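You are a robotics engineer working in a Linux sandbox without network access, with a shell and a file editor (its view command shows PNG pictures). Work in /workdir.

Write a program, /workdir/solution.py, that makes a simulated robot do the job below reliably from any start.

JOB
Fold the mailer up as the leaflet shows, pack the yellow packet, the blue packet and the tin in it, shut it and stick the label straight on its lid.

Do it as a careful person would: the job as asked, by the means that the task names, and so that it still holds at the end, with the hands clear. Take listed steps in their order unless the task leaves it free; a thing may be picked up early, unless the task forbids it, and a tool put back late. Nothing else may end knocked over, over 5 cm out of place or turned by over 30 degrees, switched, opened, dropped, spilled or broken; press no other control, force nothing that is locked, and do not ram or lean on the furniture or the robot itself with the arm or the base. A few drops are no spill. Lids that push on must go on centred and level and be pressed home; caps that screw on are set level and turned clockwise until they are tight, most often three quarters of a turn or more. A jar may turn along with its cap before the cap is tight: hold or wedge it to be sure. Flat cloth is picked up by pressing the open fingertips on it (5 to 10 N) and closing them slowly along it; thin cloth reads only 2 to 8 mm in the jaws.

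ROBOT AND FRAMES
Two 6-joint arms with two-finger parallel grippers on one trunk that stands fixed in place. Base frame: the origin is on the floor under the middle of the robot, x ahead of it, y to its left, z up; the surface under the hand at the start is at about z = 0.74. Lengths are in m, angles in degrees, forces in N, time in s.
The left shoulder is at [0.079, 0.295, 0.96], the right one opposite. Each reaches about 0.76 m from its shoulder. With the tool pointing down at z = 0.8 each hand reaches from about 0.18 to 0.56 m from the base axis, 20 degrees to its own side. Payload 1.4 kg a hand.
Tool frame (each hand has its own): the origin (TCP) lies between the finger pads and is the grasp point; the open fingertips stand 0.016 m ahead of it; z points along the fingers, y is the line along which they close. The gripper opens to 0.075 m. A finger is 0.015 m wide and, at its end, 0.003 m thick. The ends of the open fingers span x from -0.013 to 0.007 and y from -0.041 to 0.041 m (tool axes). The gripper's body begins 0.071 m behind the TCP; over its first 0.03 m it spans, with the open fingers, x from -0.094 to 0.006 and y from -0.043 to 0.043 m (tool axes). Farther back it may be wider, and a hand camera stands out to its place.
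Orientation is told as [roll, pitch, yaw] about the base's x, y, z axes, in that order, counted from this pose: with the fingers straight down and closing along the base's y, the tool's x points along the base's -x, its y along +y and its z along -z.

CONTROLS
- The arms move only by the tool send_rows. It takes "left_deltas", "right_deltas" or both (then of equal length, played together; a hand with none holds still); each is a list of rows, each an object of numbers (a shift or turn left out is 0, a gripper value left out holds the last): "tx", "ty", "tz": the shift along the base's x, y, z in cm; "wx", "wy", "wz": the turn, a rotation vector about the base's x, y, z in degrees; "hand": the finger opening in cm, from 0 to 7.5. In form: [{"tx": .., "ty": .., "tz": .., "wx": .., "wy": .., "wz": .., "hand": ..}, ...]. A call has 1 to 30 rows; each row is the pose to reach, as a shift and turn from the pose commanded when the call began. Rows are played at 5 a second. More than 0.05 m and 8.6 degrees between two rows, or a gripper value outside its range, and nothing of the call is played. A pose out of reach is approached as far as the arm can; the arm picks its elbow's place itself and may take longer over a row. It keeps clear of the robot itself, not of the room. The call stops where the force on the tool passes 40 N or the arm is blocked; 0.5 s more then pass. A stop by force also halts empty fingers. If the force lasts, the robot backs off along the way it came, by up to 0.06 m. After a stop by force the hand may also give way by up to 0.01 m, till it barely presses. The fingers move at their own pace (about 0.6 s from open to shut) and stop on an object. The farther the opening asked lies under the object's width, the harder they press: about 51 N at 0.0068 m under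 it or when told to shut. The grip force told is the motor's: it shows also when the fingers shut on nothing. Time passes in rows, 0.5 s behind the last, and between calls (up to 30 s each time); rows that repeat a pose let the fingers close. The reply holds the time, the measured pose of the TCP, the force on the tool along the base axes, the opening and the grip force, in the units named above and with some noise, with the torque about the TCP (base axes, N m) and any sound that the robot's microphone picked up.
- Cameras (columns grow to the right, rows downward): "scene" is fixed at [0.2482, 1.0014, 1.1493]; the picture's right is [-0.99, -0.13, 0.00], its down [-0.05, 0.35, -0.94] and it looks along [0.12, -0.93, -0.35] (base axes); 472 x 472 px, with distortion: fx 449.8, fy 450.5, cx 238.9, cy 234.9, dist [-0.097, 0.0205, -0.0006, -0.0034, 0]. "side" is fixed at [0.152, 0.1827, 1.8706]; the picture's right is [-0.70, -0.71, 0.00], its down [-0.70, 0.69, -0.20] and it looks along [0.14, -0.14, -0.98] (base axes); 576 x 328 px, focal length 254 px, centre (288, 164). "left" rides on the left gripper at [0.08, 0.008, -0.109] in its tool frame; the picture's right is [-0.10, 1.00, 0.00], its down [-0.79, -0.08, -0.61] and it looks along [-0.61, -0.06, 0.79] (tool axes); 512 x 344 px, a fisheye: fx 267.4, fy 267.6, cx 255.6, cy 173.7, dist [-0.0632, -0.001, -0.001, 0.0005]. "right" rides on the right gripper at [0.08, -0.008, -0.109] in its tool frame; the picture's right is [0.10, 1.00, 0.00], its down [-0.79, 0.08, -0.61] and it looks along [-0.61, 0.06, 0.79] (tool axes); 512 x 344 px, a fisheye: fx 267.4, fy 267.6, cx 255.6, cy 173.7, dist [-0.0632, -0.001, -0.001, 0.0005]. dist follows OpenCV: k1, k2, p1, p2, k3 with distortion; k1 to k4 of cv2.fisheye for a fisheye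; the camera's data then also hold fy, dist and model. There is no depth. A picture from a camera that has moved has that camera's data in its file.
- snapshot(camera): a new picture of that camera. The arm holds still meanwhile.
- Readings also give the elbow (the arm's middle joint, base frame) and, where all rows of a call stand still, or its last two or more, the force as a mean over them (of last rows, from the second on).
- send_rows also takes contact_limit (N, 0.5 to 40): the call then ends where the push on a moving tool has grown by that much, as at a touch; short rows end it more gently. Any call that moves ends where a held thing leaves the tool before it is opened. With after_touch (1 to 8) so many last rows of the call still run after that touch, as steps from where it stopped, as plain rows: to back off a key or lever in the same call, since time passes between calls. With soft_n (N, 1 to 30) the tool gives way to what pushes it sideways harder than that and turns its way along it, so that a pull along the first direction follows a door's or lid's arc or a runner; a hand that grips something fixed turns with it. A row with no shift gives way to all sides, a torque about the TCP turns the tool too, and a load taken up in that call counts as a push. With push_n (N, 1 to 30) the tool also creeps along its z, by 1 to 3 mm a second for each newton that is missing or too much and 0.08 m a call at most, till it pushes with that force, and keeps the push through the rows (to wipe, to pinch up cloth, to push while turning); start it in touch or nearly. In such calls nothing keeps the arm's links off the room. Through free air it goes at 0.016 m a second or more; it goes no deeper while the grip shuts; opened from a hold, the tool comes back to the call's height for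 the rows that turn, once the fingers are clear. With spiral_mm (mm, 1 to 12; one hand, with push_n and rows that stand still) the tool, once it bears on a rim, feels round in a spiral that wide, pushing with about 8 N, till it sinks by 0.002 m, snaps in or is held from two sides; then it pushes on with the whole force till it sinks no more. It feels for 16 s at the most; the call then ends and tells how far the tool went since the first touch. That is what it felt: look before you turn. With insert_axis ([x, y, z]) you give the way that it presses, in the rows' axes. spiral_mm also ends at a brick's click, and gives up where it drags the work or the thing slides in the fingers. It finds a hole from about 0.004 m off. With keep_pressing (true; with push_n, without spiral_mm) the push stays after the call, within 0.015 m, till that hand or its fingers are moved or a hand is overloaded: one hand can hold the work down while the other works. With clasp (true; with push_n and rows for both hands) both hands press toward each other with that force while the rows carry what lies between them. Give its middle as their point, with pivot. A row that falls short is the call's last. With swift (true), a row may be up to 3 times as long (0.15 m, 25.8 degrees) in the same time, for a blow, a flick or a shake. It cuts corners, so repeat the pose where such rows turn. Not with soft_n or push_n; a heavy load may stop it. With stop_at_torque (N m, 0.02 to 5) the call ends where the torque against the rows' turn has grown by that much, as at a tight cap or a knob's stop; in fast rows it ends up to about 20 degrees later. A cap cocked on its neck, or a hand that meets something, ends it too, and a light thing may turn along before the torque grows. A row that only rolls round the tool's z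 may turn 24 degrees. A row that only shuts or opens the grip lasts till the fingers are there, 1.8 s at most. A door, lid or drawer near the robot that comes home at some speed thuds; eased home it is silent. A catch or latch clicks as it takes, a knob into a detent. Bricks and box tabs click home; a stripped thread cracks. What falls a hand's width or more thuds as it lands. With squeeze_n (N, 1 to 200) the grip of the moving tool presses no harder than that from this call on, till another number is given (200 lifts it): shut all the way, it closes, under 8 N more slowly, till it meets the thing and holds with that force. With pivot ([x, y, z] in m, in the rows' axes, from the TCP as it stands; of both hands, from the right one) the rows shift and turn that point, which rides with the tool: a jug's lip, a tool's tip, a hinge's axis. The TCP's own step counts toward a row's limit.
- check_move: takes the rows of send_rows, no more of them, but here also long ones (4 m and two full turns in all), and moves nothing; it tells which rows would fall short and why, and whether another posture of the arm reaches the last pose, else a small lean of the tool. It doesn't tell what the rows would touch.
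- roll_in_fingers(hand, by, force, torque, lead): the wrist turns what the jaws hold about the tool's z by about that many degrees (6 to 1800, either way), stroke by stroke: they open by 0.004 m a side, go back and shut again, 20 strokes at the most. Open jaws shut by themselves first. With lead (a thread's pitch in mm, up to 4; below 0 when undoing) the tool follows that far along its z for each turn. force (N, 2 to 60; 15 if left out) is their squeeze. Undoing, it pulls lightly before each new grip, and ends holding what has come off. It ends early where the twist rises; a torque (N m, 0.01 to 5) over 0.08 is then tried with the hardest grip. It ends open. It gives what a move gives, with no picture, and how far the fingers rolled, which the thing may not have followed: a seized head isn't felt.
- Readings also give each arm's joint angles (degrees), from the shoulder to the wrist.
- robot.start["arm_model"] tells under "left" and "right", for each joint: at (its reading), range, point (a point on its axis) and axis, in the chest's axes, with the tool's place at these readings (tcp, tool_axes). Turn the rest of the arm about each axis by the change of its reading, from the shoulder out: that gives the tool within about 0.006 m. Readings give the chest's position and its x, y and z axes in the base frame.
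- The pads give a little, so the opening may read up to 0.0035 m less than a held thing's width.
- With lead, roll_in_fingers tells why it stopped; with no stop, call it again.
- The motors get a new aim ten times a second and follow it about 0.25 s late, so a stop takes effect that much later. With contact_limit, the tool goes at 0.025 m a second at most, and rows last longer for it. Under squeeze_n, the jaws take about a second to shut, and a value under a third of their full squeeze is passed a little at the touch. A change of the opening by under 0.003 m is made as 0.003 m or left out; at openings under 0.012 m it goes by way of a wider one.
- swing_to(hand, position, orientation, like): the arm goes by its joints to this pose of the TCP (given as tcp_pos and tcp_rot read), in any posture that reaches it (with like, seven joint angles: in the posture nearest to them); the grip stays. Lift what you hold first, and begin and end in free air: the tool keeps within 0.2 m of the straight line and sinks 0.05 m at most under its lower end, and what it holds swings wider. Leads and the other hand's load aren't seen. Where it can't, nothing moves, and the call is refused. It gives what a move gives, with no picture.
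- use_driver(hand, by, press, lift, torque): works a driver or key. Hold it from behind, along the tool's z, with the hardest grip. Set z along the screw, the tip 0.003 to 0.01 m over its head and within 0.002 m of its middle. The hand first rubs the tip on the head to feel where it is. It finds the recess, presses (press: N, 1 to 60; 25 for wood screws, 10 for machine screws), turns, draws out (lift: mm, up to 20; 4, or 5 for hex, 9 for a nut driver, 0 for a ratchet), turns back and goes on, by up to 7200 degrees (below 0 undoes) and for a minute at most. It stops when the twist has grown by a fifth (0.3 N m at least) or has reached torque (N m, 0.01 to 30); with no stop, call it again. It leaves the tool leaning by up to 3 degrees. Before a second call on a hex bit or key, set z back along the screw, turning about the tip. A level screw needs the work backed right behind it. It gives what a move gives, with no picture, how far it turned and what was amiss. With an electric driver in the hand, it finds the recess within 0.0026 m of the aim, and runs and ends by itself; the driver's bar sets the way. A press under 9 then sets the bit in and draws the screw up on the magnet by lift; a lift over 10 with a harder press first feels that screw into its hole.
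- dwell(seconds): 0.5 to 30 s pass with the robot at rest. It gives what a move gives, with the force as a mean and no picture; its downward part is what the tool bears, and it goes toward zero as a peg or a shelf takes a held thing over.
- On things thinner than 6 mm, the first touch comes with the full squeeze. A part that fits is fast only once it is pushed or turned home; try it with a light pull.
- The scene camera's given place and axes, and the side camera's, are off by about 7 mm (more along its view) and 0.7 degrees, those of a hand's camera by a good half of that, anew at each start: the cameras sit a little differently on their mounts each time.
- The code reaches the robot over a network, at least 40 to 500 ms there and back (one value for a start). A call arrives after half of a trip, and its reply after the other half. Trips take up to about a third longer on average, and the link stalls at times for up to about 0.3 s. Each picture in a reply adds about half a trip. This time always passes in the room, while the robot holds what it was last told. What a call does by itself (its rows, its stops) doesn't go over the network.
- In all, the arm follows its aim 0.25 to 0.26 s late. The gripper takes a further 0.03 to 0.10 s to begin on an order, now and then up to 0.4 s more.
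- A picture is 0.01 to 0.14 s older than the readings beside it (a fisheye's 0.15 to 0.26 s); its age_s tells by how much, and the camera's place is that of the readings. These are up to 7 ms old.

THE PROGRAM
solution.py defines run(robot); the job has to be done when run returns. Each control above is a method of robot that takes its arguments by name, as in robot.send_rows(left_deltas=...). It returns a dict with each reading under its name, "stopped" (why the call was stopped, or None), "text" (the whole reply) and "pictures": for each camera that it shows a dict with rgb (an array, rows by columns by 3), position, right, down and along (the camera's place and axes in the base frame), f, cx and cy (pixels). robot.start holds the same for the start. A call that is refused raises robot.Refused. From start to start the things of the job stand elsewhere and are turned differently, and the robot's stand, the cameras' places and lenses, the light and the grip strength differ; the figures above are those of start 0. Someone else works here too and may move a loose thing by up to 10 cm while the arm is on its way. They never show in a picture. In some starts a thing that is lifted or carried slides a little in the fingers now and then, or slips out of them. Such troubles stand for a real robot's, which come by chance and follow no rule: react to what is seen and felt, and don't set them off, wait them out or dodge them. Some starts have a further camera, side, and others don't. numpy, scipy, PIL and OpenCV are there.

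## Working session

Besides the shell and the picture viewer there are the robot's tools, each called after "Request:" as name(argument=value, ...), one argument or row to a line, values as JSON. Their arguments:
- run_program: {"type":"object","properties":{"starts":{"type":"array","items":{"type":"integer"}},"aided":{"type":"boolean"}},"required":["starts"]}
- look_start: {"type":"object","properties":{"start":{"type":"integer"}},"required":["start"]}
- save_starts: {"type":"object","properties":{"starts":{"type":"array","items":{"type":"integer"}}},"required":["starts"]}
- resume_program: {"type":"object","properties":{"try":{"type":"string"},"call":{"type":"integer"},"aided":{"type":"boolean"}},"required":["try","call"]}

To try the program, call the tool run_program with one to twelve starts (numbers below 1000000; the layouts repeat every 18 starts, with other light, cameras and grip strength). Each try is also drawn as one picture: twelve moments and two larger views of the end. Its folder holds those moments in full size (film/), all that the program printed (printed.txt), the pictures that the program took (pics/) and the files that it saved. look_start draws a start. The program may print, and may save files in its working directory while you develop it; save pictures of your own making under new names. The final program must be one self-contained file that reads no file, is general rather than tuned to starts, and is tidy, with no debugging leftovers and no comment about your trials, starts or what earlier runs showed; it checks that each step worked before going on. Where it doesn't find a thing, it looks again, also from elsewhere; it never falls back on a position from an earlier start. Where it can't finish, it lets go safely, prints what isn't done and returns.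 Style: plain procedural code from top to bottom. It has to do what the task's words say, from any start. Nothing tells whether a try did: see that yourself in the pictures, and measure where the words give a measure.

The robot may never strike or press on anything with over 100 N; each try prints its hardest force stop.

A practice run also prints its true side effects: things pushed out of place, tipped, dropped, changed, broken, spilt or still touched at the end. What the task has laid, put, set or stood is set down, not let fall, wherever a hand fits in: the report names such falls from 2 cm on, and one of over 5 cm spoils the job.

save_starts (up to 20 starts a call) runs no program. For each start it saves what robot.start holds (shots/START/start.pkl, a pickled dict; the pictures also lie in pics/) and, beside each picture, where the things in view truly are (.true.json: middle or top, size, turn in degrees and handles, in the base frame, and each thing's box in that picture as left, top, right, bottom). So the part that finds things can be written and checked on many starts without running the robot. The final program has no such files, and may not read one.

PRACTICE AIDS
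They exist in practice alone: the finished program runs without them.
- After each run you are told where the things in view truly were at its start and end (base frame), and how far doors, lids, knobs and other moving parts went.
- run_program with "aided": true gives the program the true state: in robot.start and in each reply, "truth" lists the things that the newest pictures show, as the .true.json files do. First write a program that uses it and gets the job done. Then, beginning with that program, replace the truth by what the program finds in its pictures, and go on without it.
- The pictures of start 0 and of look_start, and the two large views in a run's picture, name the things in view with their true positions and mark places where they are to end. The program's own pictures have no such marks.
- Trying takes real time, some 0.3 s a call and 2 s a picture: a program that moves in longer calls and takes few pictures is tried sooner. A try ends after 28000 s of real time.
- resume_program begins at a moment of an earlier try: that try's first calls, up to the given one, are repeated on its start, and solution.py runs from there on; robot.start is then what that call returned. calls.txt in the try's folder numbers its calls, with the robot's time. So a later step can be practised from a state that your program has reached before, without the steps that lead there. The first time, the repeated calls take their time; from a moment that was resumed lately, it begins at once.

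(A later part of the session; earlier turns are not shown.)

```bash
cd /workdir && cat src/d_fold.py src/e_lid.py
```

```text
# ---------------------------------------------------------------- folding the walls

def press(hand, x, y, R, load, z=4.0):
    """Set the shut fingertips down from above and press with the given force."""
    use_tip(hand)
    go(hand, at((x, y, z + 7), R), 0, step=0.02, rest=0)
    return go(hand, [at((x, y, z), R), (at((x, y, z), R), pushing(*load))], step=0.003)


def let_up(hand, height=20):
    T = S["aim"][hand]
    return go(hand, [T, shifted(T, UP * height / 1000)], step=0.02, rest=0)


def scoop(hand, x, y, heading, sg):
    """Get the rear finger under a flat edge: lift it by friction, then swing the fingertip's other corner under it."""
    corner = np.array([-7, -20 * sg, 16.0])
    ahead = np.array([cosd(heading), sind(heading), 0])
    edge = np.array([x, y, 0.0])
    use_tip(hand, corner)

    def place(forward, z, yaw, tilt, swing, push=0, down=0):
        R = lean(heading + sg * yaw, tilt, 90 * sg) @ turn((0, 1, 0), -swing)
        return at(edge + ahead * forward + UP * z, R, corner), pushing(*(ahead * push - UP * down))

    for yaw, tilt, push in ((9, 16, 3.5), (6, 12, 4.2), (13, 20, 3.5), (9, 10, 3.2)):
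        level = (yaw, tilt, -5 - yaw * tilt / 57)
        travel(hand, place(-6, 30, *level)[0], 40, rest=0)
        go(hand, place(-6, 8, *level), step=0.02, rest=0)
        go(hand, [place(-6, 0, *level), place(-6, 0, *level, down=1.5)], step=0.003)
        edge[2] = tip_place(hand)[2]
        go(hand, place(0, 0, *level, push, 1.5), step=0.003)
        edge += ahead * ((tip_place(hand) - edge) @ ahead)
        go(hand, [place(0, 0, *level, push), place(0, 12, *level, push)], step=0.006)
        go(hand, place(0, 12, yaw, tilt, 22, push), twist=4)
        sh(hand, "swung")  #DBG
        if (tip_place(hand) - edge) @ ahead < 5:
            go(hand, [place(0, 12, 0, 30, 22, push), place(4, 12, 0, 50, 22, 2), place(18, 14, 0, 50, 20)], step=0.006, rest=0)
            return
        go(hand, [place(-8, 16, yaw, tilt, 0), place(-8, 30, yaw, tilt, 0)], rest=0)
    raise Failed("no finger got under the card")


def arc(hinge, out, radius, angles, R, tip=TIP, push=0.0):
    """Waypoints that take a fingertip round a level hinge, pressing the way it goes."""
    hinge, out = np.array(hinge, float), np.array([*out, 0.0])
    return [(at(hinge + radius * (out * cosd(a) + UP * sind(a)), R, tip), pushing(*(push * (UP * cosd(a) - out * sind(a)))))
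            for a in angles]


def fold_front():
    x, hinge, out = -28, (-28, -54, 1.4), (0, -1)
    hold = lean(-70, 35, -90)
    travel("left", at((x, 150, 60), hold), 0, rest=0)
    press("left", x, 150, hold, (0, -1, -11))
    scoop("right", x, -126, 90, 1)
    R, pad = lean(90, 55, 90), (0, -20, 16)
    use_tip("right", pad)
    go("right", at((x, -105, 10), R, pad), step=0.006)
    let_up("left", 30)
    go("left", at((x, 5, 32), hold), rest=0)
    go("left", at((x, 5, 14), hold), step=0.008, rest=0)
    move({"left": [at((x, 5, 4), hold), (at((x, 5, 4), hold), pushing(0, -1.5, -12))],
          "right": [(at((x, -105, 10), R, pad), pushing(0, 0.5, 2))]}, step=0.003, rest=0)
    sh("right", "held")  #DBG
    go("right", arc(hinge, out, 52, range(30, 91, 15), R, pad, 3), step=0.012)
    sh("right", "up")  #DBG
    go("right", arc(hinge, out, 52, [70, 50, 35], R, pad), step=0.02, rest=0)
    draw_back("right", 45)
    let_up("left", 12)
    press("left", x, 42, hold, (0, -1, -10))
    sync()  #DBG
    use_tip("right")
    x, hinge = -10, (-10, -54, 1.4)
    go("right", [at((x, -135, 18), R), at((x, -110, 15), R)], 0, step=0.015, rest=0)
    R = lean(90, 48, 90)
    go("right", arc(hinge, out, 52, [30, 50], R) + arc(hinge, out, 52, range(70, 151, 20), R, push=2.5), step=0.015, rest=0)
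    go("right", (S["aim"]["right"], pushing(0, 1.5, -6.5)))
    sh("right", "over")  #DBG
    let_up("left", 90)
    sh("right", "done")  #DBG


def fold_back():
    x, hinge, out = 0, (0, 54, 1.4), (0, 1)
    travel("left", at((x, 304, 90), lean(-90, 20, -90)), 40, rest=0)
    scoop("left", x, 297.5, -90, -1)
    R, pad = lean(-77, 52, -90), (0, 20, 16)
    use_tip("left", pad)
    go("left", arc(hinge, out, 220, range(12, 113, 10), R, pad, 0.7), step=0.03)
    sh("left", "up")  #DBG
    go("left", arc(hinge, out, 220, [97, 82, 67], R, pad) + arc(hinge, out, 275, [60], R, pad))
    sh("left", "off")  #DBG
    sync()  #DBG
    use_tip("left")
    R = lean(-80, 60, -90)
    go("left", [at((x, 270, 180), R), at((x, 240, 70), R), at((x, 170, 28), R)], 0, rest=0)
    go("left", at((x, 105, 26), R), step=0.02)
    sh("left", "behind")  #DBG
    pin = [(S["aim"]["right"], S["push"]["right"])]
    for a, push, y, z, tilt, load in ((55, 0, 0, 0, 0, 0), (75, 1, 0, 0, 0, 0), (95, 2.5, 0, 0, 0, 0), (110, 2.5, -13, 28, 58, (2, -4)), (125, 2.5, -16, 27, 62, (2, -3)),
                                  (132, 2.5, -45, 27, 62, (1.5, -1)), (140, 3, -58, 22, 64, (0.5, 0)), (146, 8, -63, 20, 64, (0, 0))):
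        T = arc(hinge, out, 55, [a], lean(-80, np.interp(a, [50, 110], [60, 42]), -90))[0][0]
        dip = np.interp(a, [55, 140, 146], [-20, 68, 85])
        pin = [(at((-10, y, z), lean(90, tilt, 90)), pushing(0, *load))] if tilt else pin
        move({"left": [(T, pushing(0, -push * cosd(dip), -push * sind(dip)))], "right": pin}, step=0.012)
    sh("left", "over")  #DBG
    S["reply"] = S["robot"].dwell(seconds=10)
    sh("left", "over")  #DBG
    R = lean(-80, 45, -90)
    go("left", arc(hinge, out, 58, [140, 120, 100, 80, 60], R), step=0.015, rest=0)
    draw_back("left", 60)
    draw_back("right", 40)
    sh("left", "done")  #DBG


def hold_front(hand):
    """Take the front wall by its faces, leaning away from the other side."""
    sg = SIDE[hand]
    grasp = at((45 * sg, -56, 52), lean(90 + 90 * sg, 38), (0, 0, 0))
    use_tip(hand)
    travel(hand, shifted(grasp, UP * 0.06 - grasp[:3, 2] * 0.02), 45, rest=0)
    go(hand, grasp, step=0.02)
    go(hand, grasp, 0)
    S["aim"][hand] = true_pose(hand)
    sh(hand, "grasp")  #DBG


def hold_lid(hand):
    """Take the lid by its upper corner and stand the back wall upright."""
    sg = SIDE[hand]

    def grasp(y, angle, back=0):
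        R = turn((1, 0, 0), angle - 90) @ lean(90 + 90 * sg, 30, 180)
        return at(np.array([62 * sg, y, 158]) - R[:, 2] * back, R)

    use_tip(hand)
    travel(hand, grasp(88, 90, 80), OPEN, rest=0)
    go(hand, grasp(88, 88), step=0.02)
    go(hand, [(grasp(88, 88), np.zeros(3), w) for w in (60, 45, 30, 20, 10, 0)])
    sh(hand, "lid")  #DBG
    go(hand, [(grasp(88, 88), -3 * UP), (grasp(54, 91), -4 * UP)], step=0.01)
    sh(hand, "upright")  #DBG


def carry(hand, places, load=2):
    """Lead the held mailer through the given poses."""
    grasp = inv(S["box"]) @ S["aim"][hand]
    path, before = [], S["box"]
    for place in places:
        path += [(between(before, place, s) @ grasp, -load * UP) for s in np.linspace(0, 1, int(gap(before, place)[1] / 15) + 2)[1:]]
        before = place
    S["box"] = before
    return go(hand, path, step=0.02, twist=5)


# For an ear at -20, 80 and 165 degrees: the tool's heading, tilt and roll, the fingertip's height and the opening.
EAR_PUSH = {-1: ((-34, -20, -3), (38, 51, 60), (85, 85, 85), (22, 30, 36), (0, 0, 0)),
            1: ((-12, -42, -52), (62, 57, 60), (65, 45, 0), (38, 53, 51), (0, 0, 24))}


def fold_ear(hand, end):
    """Turn an ear in, and on against its wall, so that it springs back no farther than square."""
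    sg = SIDE[hand]
    use_tip(hand)

    def place(angle, push=0):
        heading, tilt, roll, z, opening = (np.interp(angle, (-20, 80, 165), row) for row in EAR_PUSH[end])
        along, across = np.array([sg * cosd(angle), -end * sind(angle), 0]), np.array([sg * sind(angle), end * cosd(angle), 0])
        point = np.array([87.3 * sg, 54 * end, z]) + 37 * along + 5 * across
        return at(point, lean(90 + sg * (90 + heading), tilt, roll * sg), (0, -sg * opening / 2, 16)), pushing(*(-push * across)), opening

    start = place(-28)[0]
    travel(hand, shifted(start, pushing(0.055 * sg, 0, 0.04)), 0, rest=0)
    go(hand, [shifted(start, pushing(0.03 * sg, 0, 0)), start], step=0.02, rest=0)
    go(hand, [place(a, 1.5) for a in (0, 30, 60, 80, 110, 140, 160)], step=0.012, rest=8)
    sh(hand, "ear")  #DBG
    go(hand, [place(a) for a in (140, 110, 80)], step=0.012, rest=0)
    go(hand, shifted(place(80)[0], pushing(0.07 * sg, 0, 0.015)), rest=0)
    sh(hand, "ears")  #DBG


def astride(hand, tilt, back=0):
    """The jaws across the hand's own side wall, tilted toward the mailer's middle and toward its back."""
    return turn((1, 0, 0), back) @ lean(90 + 90 * SIDE[hand], tilt, 90 * SIDE[hand])


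def seat_tabs(hand):
    """Lever the inner wall's foot over its slots, then press the wall home with the palm while the jaws let go."""
    sg, clicks = SIDE[hand], S["clicks"]
    use_tip(hand)
    go(hand, [(at((87.5 * sg, 17, 34), astride(hand, 0, 40)), np.zeros(3), 14.5)], step=0.012, twist=5, rest=0)
    levered = at((93 * sg, 17, 24), astride(hand, -11, 40))
    go(hand, levered, step=0.003, twist=3)
    sh(hand, "levered")  #DBG
    use_tip(hand, (6, 0, -66))
    go(hand, (levered, pushing(-1.5 * sg, 0, -20)), rest=3)
    sh(hand, "hooked")  #DBG
    upright = at((87.5 * sg, 17, 25), astride(hand, 0, 40))
    go(hand, [(upright, pushing(-2.5 * sg, 0, -load), 24) for load in (20, 24)], twist=3, rest=4)
    sh(hand, "home")  #DBG
    go(hand, upright)
    use_tip(hand)
    return S["clicks"] - clicks


def fold_side(hand):
    sg, holder, y = SIDE[hand], OTHER[hand], -24

    def facing(tilt, back=0):
        return astride(hand, tilt, back)

    level, R = S["box"], facing(52)
    use_tip(hand)
    travel(hand, at((sg * 262, y, 60), R), 0, rest=0)
    pivot = pose(p=(-0.0907 * sg, 0, 0))
    carry(holder, [level @ pivot @ pose(turn((0, 1, 0), -10 * sg)) @ inv(pivot)])
    sh(holder, "tilted")  #DBG
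    tilted, S["box"] = S["box"], level
    go(hand, [at((sg * 262, y, 16), R), at((sg * 225, y, 16), R)], step=0.02)
    S["box"] = tilted
    carry(holder, [level], 5)
    sh(hand, "under")  #DBG
    hinge, out = (sg * 90.7, y, 1.4), (sg, 0)
    go(hand, arc(hinge, out, 130, [20, 35], R, push=1), step=0.02)
    sh(hand, "raised")  #DBG
    go(hand, arc(hinge, out, 128, [50, 65], R, push=1) + arc(hinge, out, 126, [80, 94], facing(45, 10), push=1), step=0.02)
    sh(hand, "raised")  #DBG
    for angle, tilt, back, opening, radius in ((12, 42, 12, 75, 58), (35, 32, 15, 75, 58), (60, 22, 18, 75, 57), (90, 8, 20, 75, 56), (115, 2, 20, 68, 54), (140, 0, 20, 48, 50), (160, 0, 20, 30, 45), (176, 0, 24, 16, 40)):
        tip = (0, sg * opening / 2, 16)
        point = (sg * (86 - radius * sind(angle) - 3 * (angle > 100)), y, 77 + radius * cosd(angle))
        go(hand, (at(point, facing(tilt, back), tip), pushing(-2 * sg * cosd(min(angle, 90)), 0, -2 * sind(angle)), opening), step=0.012, twist=5, rest=0)
        sh(hand, "roll %d" % angle)  #DBG


# ---------------------------------------------------------------- packing and shutting

def lean_lid():
    """Bend the lid back, out of the wrist's way, while the left hand holds its side wall."""
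    use_tip("right")

    def place(angle, push=0):
        along, across = np.array([0, sind(angle), cosd(angle)]), np.array([0, cosd(angle), -sind(angle)])
        R = lean(135, np.interp(angle, (-12, 66), (70, 50)), 8)
        return at((45, 54, 74.5) + 75 * along - 4 * across, R), pushing(*(push * across))

    start = place(-25)[0]
    travel("right", shifted(start, pushing(0.05, -0.03, 0.01)), 0, rest=0)
    go("right", [start] + [place(a, 1.8) for a in (0, 20, 40, 64)], step=0.015)
    sh("right", "leant")  #DBG
    go("right", [place(40), place(10), shifted(start, pushing(0.1, -0.03, 0.01))], step=0.025, rest=0)
    sh("right", "lean")  #DBG


def pack_good(name, layer):
    def held(x, z):
        return good_grasp(S["box"] @ pose(p=np.array([x, 0, z]) / 1000), tilt)

    floor = 3 + layer * GOOD[2]
    for _ in range(3):
        tilt = pick_good(name)
        glide("left", held(-270, 35))
        if holds_good():
            go("left", [held(-175, 35), held(-175, 92), held(0, 92)], rest=1)
        if holds_good():
            set_down(held(0, floor))
            go("left", [held(0, 92), held(-130, 92), held(-270, 70)], rest=0)
            sh("left", "packed")  #DBG
            return
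    raise Failed(f"the {name} slipped out again and again")


def hold_wing():
    """The left hand takes the upright lid by its faces, reaching over the flat wing."""
    def grasp(y, back=0):
        R = lean(0, 54, 180)
        return at(np.array([-66, y, np.interp(y, (54, 80), (126, 120))]) - R[:, 2] * back, R)

    use_tip("left")
    travel("left", grasp(78, 90), OPEN, rest=0)
    go("left", grasp(78), step=0.02)
    sh("left", "round")  #DBG
    go("left", [(grasp(y), np.zeros(3), w) for y, w in ((74, 60), (68, 45), (62, 30), (58, 18), (55, 10), (54, 0))], squeeze_n=200)
    sh("left", "gripped")  #DBG
    grasp = grasp(54)
    go("left", (grasp, -4 * UP))
    sh("left", "lid")  #DBG


def fold_tuck():
    use_tip("right")
    hold = S["aim"]["left"]

    def place(angle, push=0):
        heading, tilt = (np.interp(angle, (-12, 70, 140), row) for row in ((182, 186, 174), (62, 52, 46)))
        along, across = np.array([0, -sind(angle), cosd(angle)]), np.array([0, cosd(angle), sind(angle)])
        hinge = (30, 54 - push * cosd(min(angle, 100)), 179)
        return at(hinge + 57 * along + 5 * across, lean(heading, tilt, -10)), pushing(*(-push * across))

    start = place(-20)[0]
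    travel("right", shifted(start, pushing(0.075, -0.04, 0)), 0, rest=0)
    go("right", [shifted(start, pushing(0.065, 0, 0)), start], step=0.02, rest=0)
    push = 6.0
    for angle in (15, 35, 55, 75, 95, 117, 140):
        for _ in range(3):
            T, F = place(angle, push)
            move({"right": [(T, F)], "left": [(hold, pushing(0, 0.7 * push * cosd(angle), -3))]}, step=0.012)
            lag = (apply(T, TIP / 1000) - apply(true_pose("right"), TIP / 1000)) @ unit(F) * 1000
            sh("right", "tuck %d %.1f" % (angle, push))  #DBG
            push = np.clip(push + 0.2 * lag, 2, 7.5)
            if lag < 7:
                break
    move({"right": [place(a) for a in (115, 90, 60)] + [shifted(place(60)[0], pushing(0.13, 0, 0))], "left": [(hold, -4 * UP)]}, step=0.015, rest=0)
    sh("right", "tucked")  #DBG


def fold_wing(hand, give=0):
    """Turn a wing in, and on against the lid, which gives way by so many degrees meanwhile."""
    sg = SIDE[hand]
    use_tip(hand)

    def place(angle, push=0):
        heading, tilt, roll, z = (np.interp(angle, (-18, 80, 162), row) for row in ((3, 2, -42), (54, 62, 75), (5, 41, 80), (136, 126, 136)))
        along, across = np.array([sg * cosd(angle), -sind(angle), 0]), np.array([sg * sind(angle), cosd(angle), 0])
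        y = 54 + give * np.interp(angle, (-18, 20, 90, 162), (0.5, -0.3, 0, 1))
        return at((79.3 * sg, y, z) + 46 * along + 5 * across, lean(90 + sg * (90 + heading), tilt, roll * sg)), pushing(*(-push * across))

    start = place(-22)[0]
    go(hand, [shifted(start, pushing(0.055 * sg, -0.04, 0.005)), shifted(start, pushing(0.045 * sg, 0, 0.005)), start], 0, step=0.025, rest=0)
    go(hand, [place(a, 1.8) for a in (0, 25, 50, 80, 110, 140, 164)], step=0.012, rest=8)
    sh(hand, "wing")  #DBG
    go(hand, [place(a) for a in (140, 110, 78)], step=0.012, rest=0)
    go(hand, shifted(place(78)[0], pushing(0.06 * sg, 0, 0)), rest=0)
    sh(hand, "winged")  #DBG


def nod_lid():
    """The left hand bends the lid forward so that it stays upright."""
    hold = inv(S["box"]) @ S["aim"]["left"]
    nod = folded({"back": 90, "lid": 24})["lid"] @ inv(folded({"back": 90})["lid"])
    go("left", [(S["box"] @ between(np.eye(4), nod, 0.5) @ hold, -4 * UP), (S["box"] @ nod @ hold, -4 * UP), (S["box"] @ hold, -4 * UP)], twist=4)


def shut_lid():
    """Pinch the tuck flap toward the lid, lead its edge in behind the front wall, and push the lid home."""
    hand = "left"
    use_tip(hand)

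    def on_lid(angle, distance):
        return np.array([-10, 54 - distance * sind(angle) + 1.5 * cosd(angle), 74.5 + distance * cosd(angle) + 1.5 * sind(angle)])

    def place(angle, tilt, opening, load=1.0, lift=0):
        R = turn((1, 0, 0), tilt) @ lean(0, np.interp(angle, (0, 40), (34, 22)))
        along, across = np.array([0, -sind(angle), cosd(angle)]), np.array([0, cosd(angle), sind(angle)])
        return at(on_lid(angle, 75) + UP * lift, R, (0, opening / 2, 16)), pushing(*(-load * (1.5 * across + 2 * along))), opening

    above = place(-15, 6, 68, 0, 72)[0]
    go(hand, [shifted(above, pushing(-0.12, 0, 0)), above], 68, rest=0)
    go(hand, place(-15, 3, 68, 0, 45), step=0.02, rest=0)
    go(hand, place(-12, 0, 66, 0.3), step=0.01)
    sh(hand, "over")  #DBG
    for angle, tilt, opening in ((5, 0, 52), (22, 0, 45), (40, 19, 44), (52, 30, 44), (65, 38, 44), (66, 24, 44), (68, 8, 44)):
        go(hand, place(angle, tilt, opening), step=0.01, twist=4)
        sh(hand, "shut %d" % angle)  #DBG
    go(hand, [place(68 + i, 8, 44 + 3 * i) for i in range(1, 7)])
    sh(hand, "shut 74")  #DBG
    for angle in (82, 91):
        T = place(angle, 6, 62)[0]
        go(hand, (T, -3.5 * UP), step=0.005)
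        sh(hand, "shut %d" % angle)  #DBG
    go(hand, (T, -8 * UP), rest=5)
    sh(hand, "pressed")  #DBG
    go(hand, [T, shifted(T, UP * 0.06)], step=0.006)
    sh(hand, "shut")  #DBG
```

```bash
cd /workdir && cat tools/tracer.py tools/layouts.py && cat tools/design.py && ls runs | tail -15
```

```text
"""trace.py: run solution.py on the ideal robot, recording all true waypoints; check(angles_fn) gives clearances"""
import sys,io,contextlib,os
sys.path.insert(0,'/workdir/tools')
import design as D
import numpy as np
def record(patch=None):
    os.chdir('/workdir/tmp'); os.environ['DRY']='1'; g={}; exec(open('/workdir/solution.py').read(),g); S=g['S']; log=[]; tag=['start']
    class Fake:
        start={}; Refused=Exception
        def reply(s):
            r=dict(S['reply']); r['stopped']=None; r['text']=''; r={k:v for k,v in r.items() if 'out of reach' not in k}
            for h in g['HANDS']:
                T=g['fk'](h,g['ik'](h,S['aim'][h])[0]-S['offset'][h])
                r[h+'_tcp_pos']=T[:3,3]; r[h+'_tcp_rot']=g['Rotation'].from_matrix(T[:3,:3]@np.diag([-1.,1,-1])).as_euler('xyz',degrees=True)
                r[h+'_grip_width']=.045
            return r
        def send_rows(s,**k): return s.reply()
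        def dwell(s,**k): return s.reply()
        def snapshot(s,**k): return {}
    g['look']=lambda n:None; g['sync']=lambda:None; g['guard']=lambda *a:None; g['checkpoint']=lambda n:None
    g['sh']=lambda h,t='':log.append(t)
    move=g['move']
    def move2(paths,grips=None,**o):
        S['grip'].update(grips or {}); cur={h:(S['aim'][h],S['grip'][h]) for h in g['HANDS']}
        for i in range(max(map(len,paths.values()))):
            nxt=dict(cur)
            for h,p in paths.items():
                e=p[min(i,len(p)-1)]; e=e if isinstance(e,tuple) else (e,0); nxt[h]=(e[0],e[2] if len(e)>2 else cur[h][1])
            n=int(max(max(g['gap'](cur[h][0],nxt[h][0])[0]/.02,g['gap'](cur[h][0],nxt[h][0])[1]/8) for h in cur))+1
            for s in np.arange(1,n+1)/n: log.append((S['box'].copy(),{h:(g['between'](cur[h][0],nxt[h][0],s),cur[h][1]+(nxt[h][1]-cur[h][1])*s) for h in cur}))
            cur=nxt
        return move(paths,None,**o)
    g['move']=move2
    if patch: patch(g)
    with contextlib.redirect_stdout(io.StringIO()): g['run'](Fake())
    seg=[];cur=[]
    for e in log:
        if isinstance(e,str): seg.append((e,cur)); cur=[]
        else: cur.append(e)
    return [s for s in seg+[('end',cur)] if s[1]]
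def show(fn,patch=None):
    """fn(tag)->(angles,touch)"""
    for tag,st in record(patch):
        a,t=fn(tag); print('%-10s'%tag,end=' '); D.report([(b,a,h,t) for b,h in st])
import sys; sys.path.insert(0,'/workdir/tools')
import numpy as np, cv2, json, glob
exec(open('/workdir/src/a_base.py').read()+open('/workdir/src/b_blank.py').read())
EDGE={**{s:.2 for s in (0,4,5,7,10,16)},**{s:.25 for s in (1,2,6,8,12,13,15)},**{s:.3 for s in (9,11,17)},3:.35,14:.35}
def things(s):
    out=[]
    for f in glob.glob(f'/workdir/shots/{s}/pics/*.true.json'):
        for t in json.load(open(f))['things']:
            if t['name'] in('mailer','packet','tin','label') and not any(o['centre']==t['centre'] for o in out): out.append(t)
    return out
if __name__=='__main__':
  ims=[]
  for s in range(18):
    im=np.full((260,340,3),255,np.uint8); k=260
    px=lambda P:np.round(np.c_[170-np.array(P)[:,1]*k,245-np.array(P)[:,0]*k]).astype(np.int32)
    cv2.line(im,*map(tuple,px([(EDGE[s],-1),(EDGE[s],1)]).tolist()),(0,0,0))
    for h in HANDS: cv2.circle(im,tuple(px([shoulder(h)])[0].tolist()),int(.5*k),(200,200,200)); cv2.circle(im,tuple(px([shoulder(h)])[0].tolist()),3,(0,0,0))
    for t in things(s):
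        T=on_table(*t['centre'][:2],t['yaw'])
        if t['name']=='mailer': P=np.c_[OUTLINE,0*OUTLINE[:,0]]; c=(180,150,250)
        else: P=np.array([[1,1,0],[-1,1,0],[-1,-1,0],[1,-1,0]])*np.array(t['size'])/2; c={'packet':(0,180,220),'tin':(40,80,150),'label':(0,0,0)}[t['name']]
        cv2.fillPoly(im,[px(apply(T,P))],c)
    cv2.putText(im,str(s),(5,20),0,.6,(0,0,0)); cv2.rectangle(im,(0,0),(339,259),(0,0,0)); ims.append(im)
  ims+= [ims[0]*0]*2
  cv2.imwrite('/workdir/tmp/b.png',np.vstack([np.hstack(ims[i:i+5]) for i in range(0,20,5)]))
"""offline clearance model. from design import *"""
import glob,sys,numpy as np
exec(''.join(open(f).read() for f in sorted(glob.glob('/workdir/src/?_*.py'))))
from scipy.spatial import ConvexHull
np.set_printoptions(precision=1,suppress=True,linewidth=200)
S.update(offset={h:np.zeros(6) for h in HANDS})
LEV=[(16,-7,2),(0,-20,5),(-15,-33,9),(-35,-50,17),(-55,-90,22),(-62,-90,22)]  # z, xmin, thickness
def _hull(V):
    V=np.array(V,float); H=ConvexHull(V); E=np.unique(np.round(H.equations,6),axis=0)
    pts=[]
    for tri in H.simplices:
        a,b,c=V[tri]; n=int(max(np.linalg.norm(b-a),np.linalg.norm(c-a),np.linalg.norm(c-b))/14)+1
        pts+=[a+(b-a)*i/n+(c-a)*j/n for i in range(n+1) for j in range(n+1-i)]
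    pts=np.array(pts); _,i=np.unique(np.round(pts/9),axis=0,return_index=True)
    return V,E,np.r_[V,pts[i]]
def _box(x,y,z): return [(a,b,c) for a in x for b in y for c in z]
FING={s:[_hull([(x,s*y,z) for z,x0,t in pr for x in (x0,6) for y in (0,t)]) for pr in (LEV[0:3],LEV[2:4],LEV[3:6])] for s in (1,-1)}
BODY=[_hull(_box((-94,6),(-43,43),(-62,-90))),_hull([(-44+30*np.cos(a),30*np.sin(a),z) for a in np.arange(8)*np.pi/4 for z in (-88,-190)]),
      _hull(_box((-20,70),(-14,14),(-110,-126))),_hull(_box((66,100),(-24,24),(-100,-132)))]
def parts(w): return [(V,E,P,np.array([0,s*w/2,0])) for s in (1,-1) for V,E,P in FING[s]]+[(V,E,P,np.zeros(3)) for V,E,P in BODY]
def sdf(T,w,P,skip=0):
    """mm distance of base points P (m) from gripper at T, opening w mm; skip=1 leaves out the last 31 mm of the fingers, 2 the last 51"""
    Q=(P-T[:3,3])@T[:3,:3]*1000; d=np.full(len(Q),999.)
    for i,(V,E,_,o) in enumerate(parts(w)):
        if i<6 and i%3<skip: continue
        d=np.minimum(d,((Q-o)@E[:,:3].T+E[:,3]).max(1))
    return d
_pc={}
def gpoints(T,w,verts=False):
    k=(round(w),verts)
    if k not in _pc: _pc[k]=np.vstack([(V if verts else P)+o for V,E,P,o in parts(w)])/1000
    return apply(T,_pc[k])
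def links(h,T):
    p,w,_=chain(h,ik(h,T)[0]); return [(p[0],p[1],.042),(p[1],p[2],.038),(p[2],p[3],.038),(p[3]+.05*w,p[3]+.066*w,.038)]
def capd(L,P):
    d=np.full(len(P),999.)
    for a,b,r in L:
        t=np.clip((P-a)@(b-a)/((b-a)@(b-a)),0,1); d=np.minimum(d,(np.linalg.norm(P-a-t[:,None]*(b-a),axis=1)-r)*1000)
    return d
def _samples(poly):
    poly=np.array(poly,np.float32); P=[*poly]+[a+(b-a)*s for a,b in zip(poly,np.roll(poly,-1,0)) for s in np.arange(0,1,5/np.linalg.norm(b-a))]
    lo,hi=poly.min(0),poly.max(0)
    P+=[(x,y) for x in np.arange(lo[0]+6,hi[0],12) for y in np.arange(lo[1]+6,hi[1],12) if cv2.pointPolygonTest(poly,(float(x),float(y)),False)>0]
    return np.c_[np.array(P)/1000,np.full(len(P),CARD/2)]
SAMP={n:_samples(p[3]) for n,p in PANELS.items()}
def check(box,angles,hands,touch={},extra=None):
    """hands: {h:(T,w mm)}; touch: {h:{panel: skip level}} -> dict of clearances (mm) and joint margins (deg)"""
    F=folded(angles); out={}
    PP={n:apply(box@F[n],SAMP[n]) for n in PANELS}; allp=np.vstack(list(PP.values())); idx=np.cumsum([0]+[len(v) for v in PP.values()])
    L={h:links(h,T) for h,(T,w) in hands.items()}
    for h,(T,w) in hands.items():
        d=np.minimum(sdf(T,w,allp),capd(L[h][1:],allp))-1.35; best=(999,'')
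        for i,n in enumerate(PP):
            m=d[idx[i]:idx[i+1]].min(); k=touch.get(h,{}).get(n,0)
            if k==.5:
                sel=((PP[n]-T[:3,3])@T[:3,2])<0.003; m=sdf(T,w,PP[n][sel]).min()-1.35+7 if sel.any() else 99
            elif k: m=99 if k>2 else sdf(T,w,PP[n],k).min()-1.35+(4 if k==1 else 0)
            if m<best[0]: best=(m,n)
        out[h[0]+' card']=best
        V=gpoints(T,w,True); far=((V-T[:3,3])@T[:3,2])<-0.03
        out[h[0]+' table']=(min((V[far,2].min()-TABLE)*1000,min((min(a[2],b[2])-r-TABLE)*1000 for a,b,r in L[h][1:])),'')
        P=np.vstack([V]+[[b] for a,b,r in L[h][1:]]); r=np.r_[np.zeros(len(V)),.04,.04,.04]
        e=np.c_[P[:,0]-.145,abs(P[:,1])-.45,abs(P[:,2]-.865)-.03]; out[h[0]+' plate']=((np.linalg.norm(np.maximum(e,0),axis=1)+np.minimum(e.max(1),0)-r).min()*1000,'')
        q,m=ik(h,T); out[h[0]+' joint']=(m,'q%d'%(np.minimum(q-LIMITS[:,0],LIMITS[:,1]-q).argmin()+1) if q[2]+BEND-.3>np.radians(m)+1e-6 else 'far')
        if extra is not None: out[h[0]+' extra']=(min(sdf(T,w,extra).min(),capd(L[h][1:],extra).min()),'')
    if len(hands)==2:
        (a,(Ta,wa)),(b,(Tb,wb))=hands.items(); Pa,Pb=gpoints(Ta,wa),gpoints(Tb,wb)
        C=np.vstack([np.linspace(p,q,8) for p,q,r in L[b]])
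        out['hands']=(min(sdf(Ta,wa,Pb).min(),capd(L[a],Pb).min(),capd(L[b],Pa).min(),capd(L[a],C).min()-40),'')
    return out
WANT={'card':10,'table':12,'plate':42,'joint':14,'hands':55,'extra':20}
def worst(states):
    W={}
    for i,s in enumerate(states):
        for k,(v,n) in check(*s).items():
            if k not in W or v<W[k][0]: W[k]=(v,n,i)
    return W
def cost(states,want=WANT):
    c=0
    for s in states:
        for k,(v,n) in check(*s).items():
            w=want[k.split()[-1]]; c+=max(0,1-v/w)**2+0.01*np.exp(-np.clip(v/w,0,9))
    return c
def report(states): print('  '.join(f'{k}={v:.0f}{"("+n+")" if n else ""}@{i}' for k,(v,n,i) in worst(states).items() if v<60))
def optimise(f,x0,sig,iters=30,pop=24,seed=0,extra=lambda x:0,want=WANT):
    rng=np.random.default_rng(seed); m=np.array(x0,float); C=np.diag(np.array(sig,float)**2); best=(cost(f(m),want)+extra(m),m)
    for _ in range(iters):
        X=rng.multivariate_normal(m,C,pop); c=np.array([cost(f(x),want)+extra(x) for x in X]); o=c.argsort()[:pop//4]
        if c[o[0]]<best[0]: best=(c[o[0]],X[o[0]])
        D=X[o]-m; C=.75*C+.25*D.T@D/len(D); m=X[o].mean(0)
    print('cost %.2f'%best[0],np.round(best[1]).astype(int).tolist()); report(f(best[1])); return best[1]
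def draw(states,name='/workdir/tmp/a.png',eye=(1,0.0,0.75),size=330,k=520,cols=4):
    ims=[]; R=axes(-np.array(eye,float),cross(-np.array(eye,float),UP)*1.0)
    for box,angles,hands,*_ in states:
        F=folded(angles); c=box[:3,3]+[0,0,.08]; polys=[]
        for n,p in PANELS.items(): polys.append((apply(box@F[n],np.c_[np.array(p[3])/1000,np.zeros(len(p[3]))]),(190,160,250),0))
        for h,(T,w) in hands.items():
            for V,E,P,o in parts(w): polys.append((apply(T,(V+o)/1000),(200,120,60) if h=='left' else (60,170,60),1))
            for a,b,r in links(h,T)[1:]: polys.append((np.vstack([p+r*np.array([np.cos(t)*R[:,0]+np.sin(t)*R[:,1] for t in np.arange(8)*np.pi/4]) for p in (a,b)]),(210,210,210),1))
        im=np.full((size,size,3),255,np.uint8)
        for P,col,hull in sorted(polys,key=lambda p:-(p[0].mean(0)@R[:,2])+(0 if p[0][:,2].max()>TABLE+.005 else -9)):
            px=(((P-c)@R)[:,:2]*k+size/2).astype(np.int32); px=cv2.convexHull(px) if hull else px
            cv2.fillPoly(im,[px],col); cv2.polylines(im,[px],True,(0,0,0))
        ims.append(im)
    ims+=[ims[0]*0]*(-len(ims)%cols); cv2.imwrite(name,np.vstack([np.hstack(ims[i:i+cols]) for i in range(0,len(ims),cols)]))
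LAB={0:(0.346,-0.384,-119),2:(0.405,-0.336,-126),5:(0.266,-0.317,-97),9:(0.372,-0.199,-118),10:(0.268,-0.288,-102),11:(.467,-.322,-115),13:(0.399,-0.279,-112),15:(.566,-.298,-123),16:(0.425,-0.234,-127),17:(.532,-.321,-107)}
def feeder(s):
    T=on_table(*LAB[s]); return apply(T,np.array([(x,y,.077) for x in np.linspace(-.06,.06,7) for y in np.linspace(-.021,.097,7)]+[(x,-.045,.077) for x in (-.03,0,.03)]+[(-.06,y,z) for y in np.linspace(-.021,.097,7) for z in (.01,.04)]))
FEED=np.vstack([feeder(s) for s in (9,10,13,15,16)])
def spatula(heading,psi,phi,sigma,sgn):
    fwd=np.array([cosd(heading),sind(heading),0]); R=axes(-UP,sgn*cross(fwd,-UP))
    return turn(UP,sgn*psi)@R@turn((1,0,0),-sgn*phi)@turn((0,1,0),-sigma)
def grasp(angles,panel,x,y,heading,roll): return folded(angles)[panel]@tool((x,y,1.35),lean(heading,90,roll),(0,0,0))

def astride(hand,tilt,back=0): return turn((1,0,0),back)@lean(90+90*SIDE[hand],tilt,90*SIDE[hand])
SHELL={'front':89,'back':89.5}|{h+' '+k:90 for h in HANDS for k in('front ear','back ear','outer','top','inner')}
050_start5
051_start5
052_start5
053_start5
054_start5
055_start5
056_start5
057_start5
058_start5
059_start5
060_start5
061_start0
061_start11
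061_start2
061_start9
```

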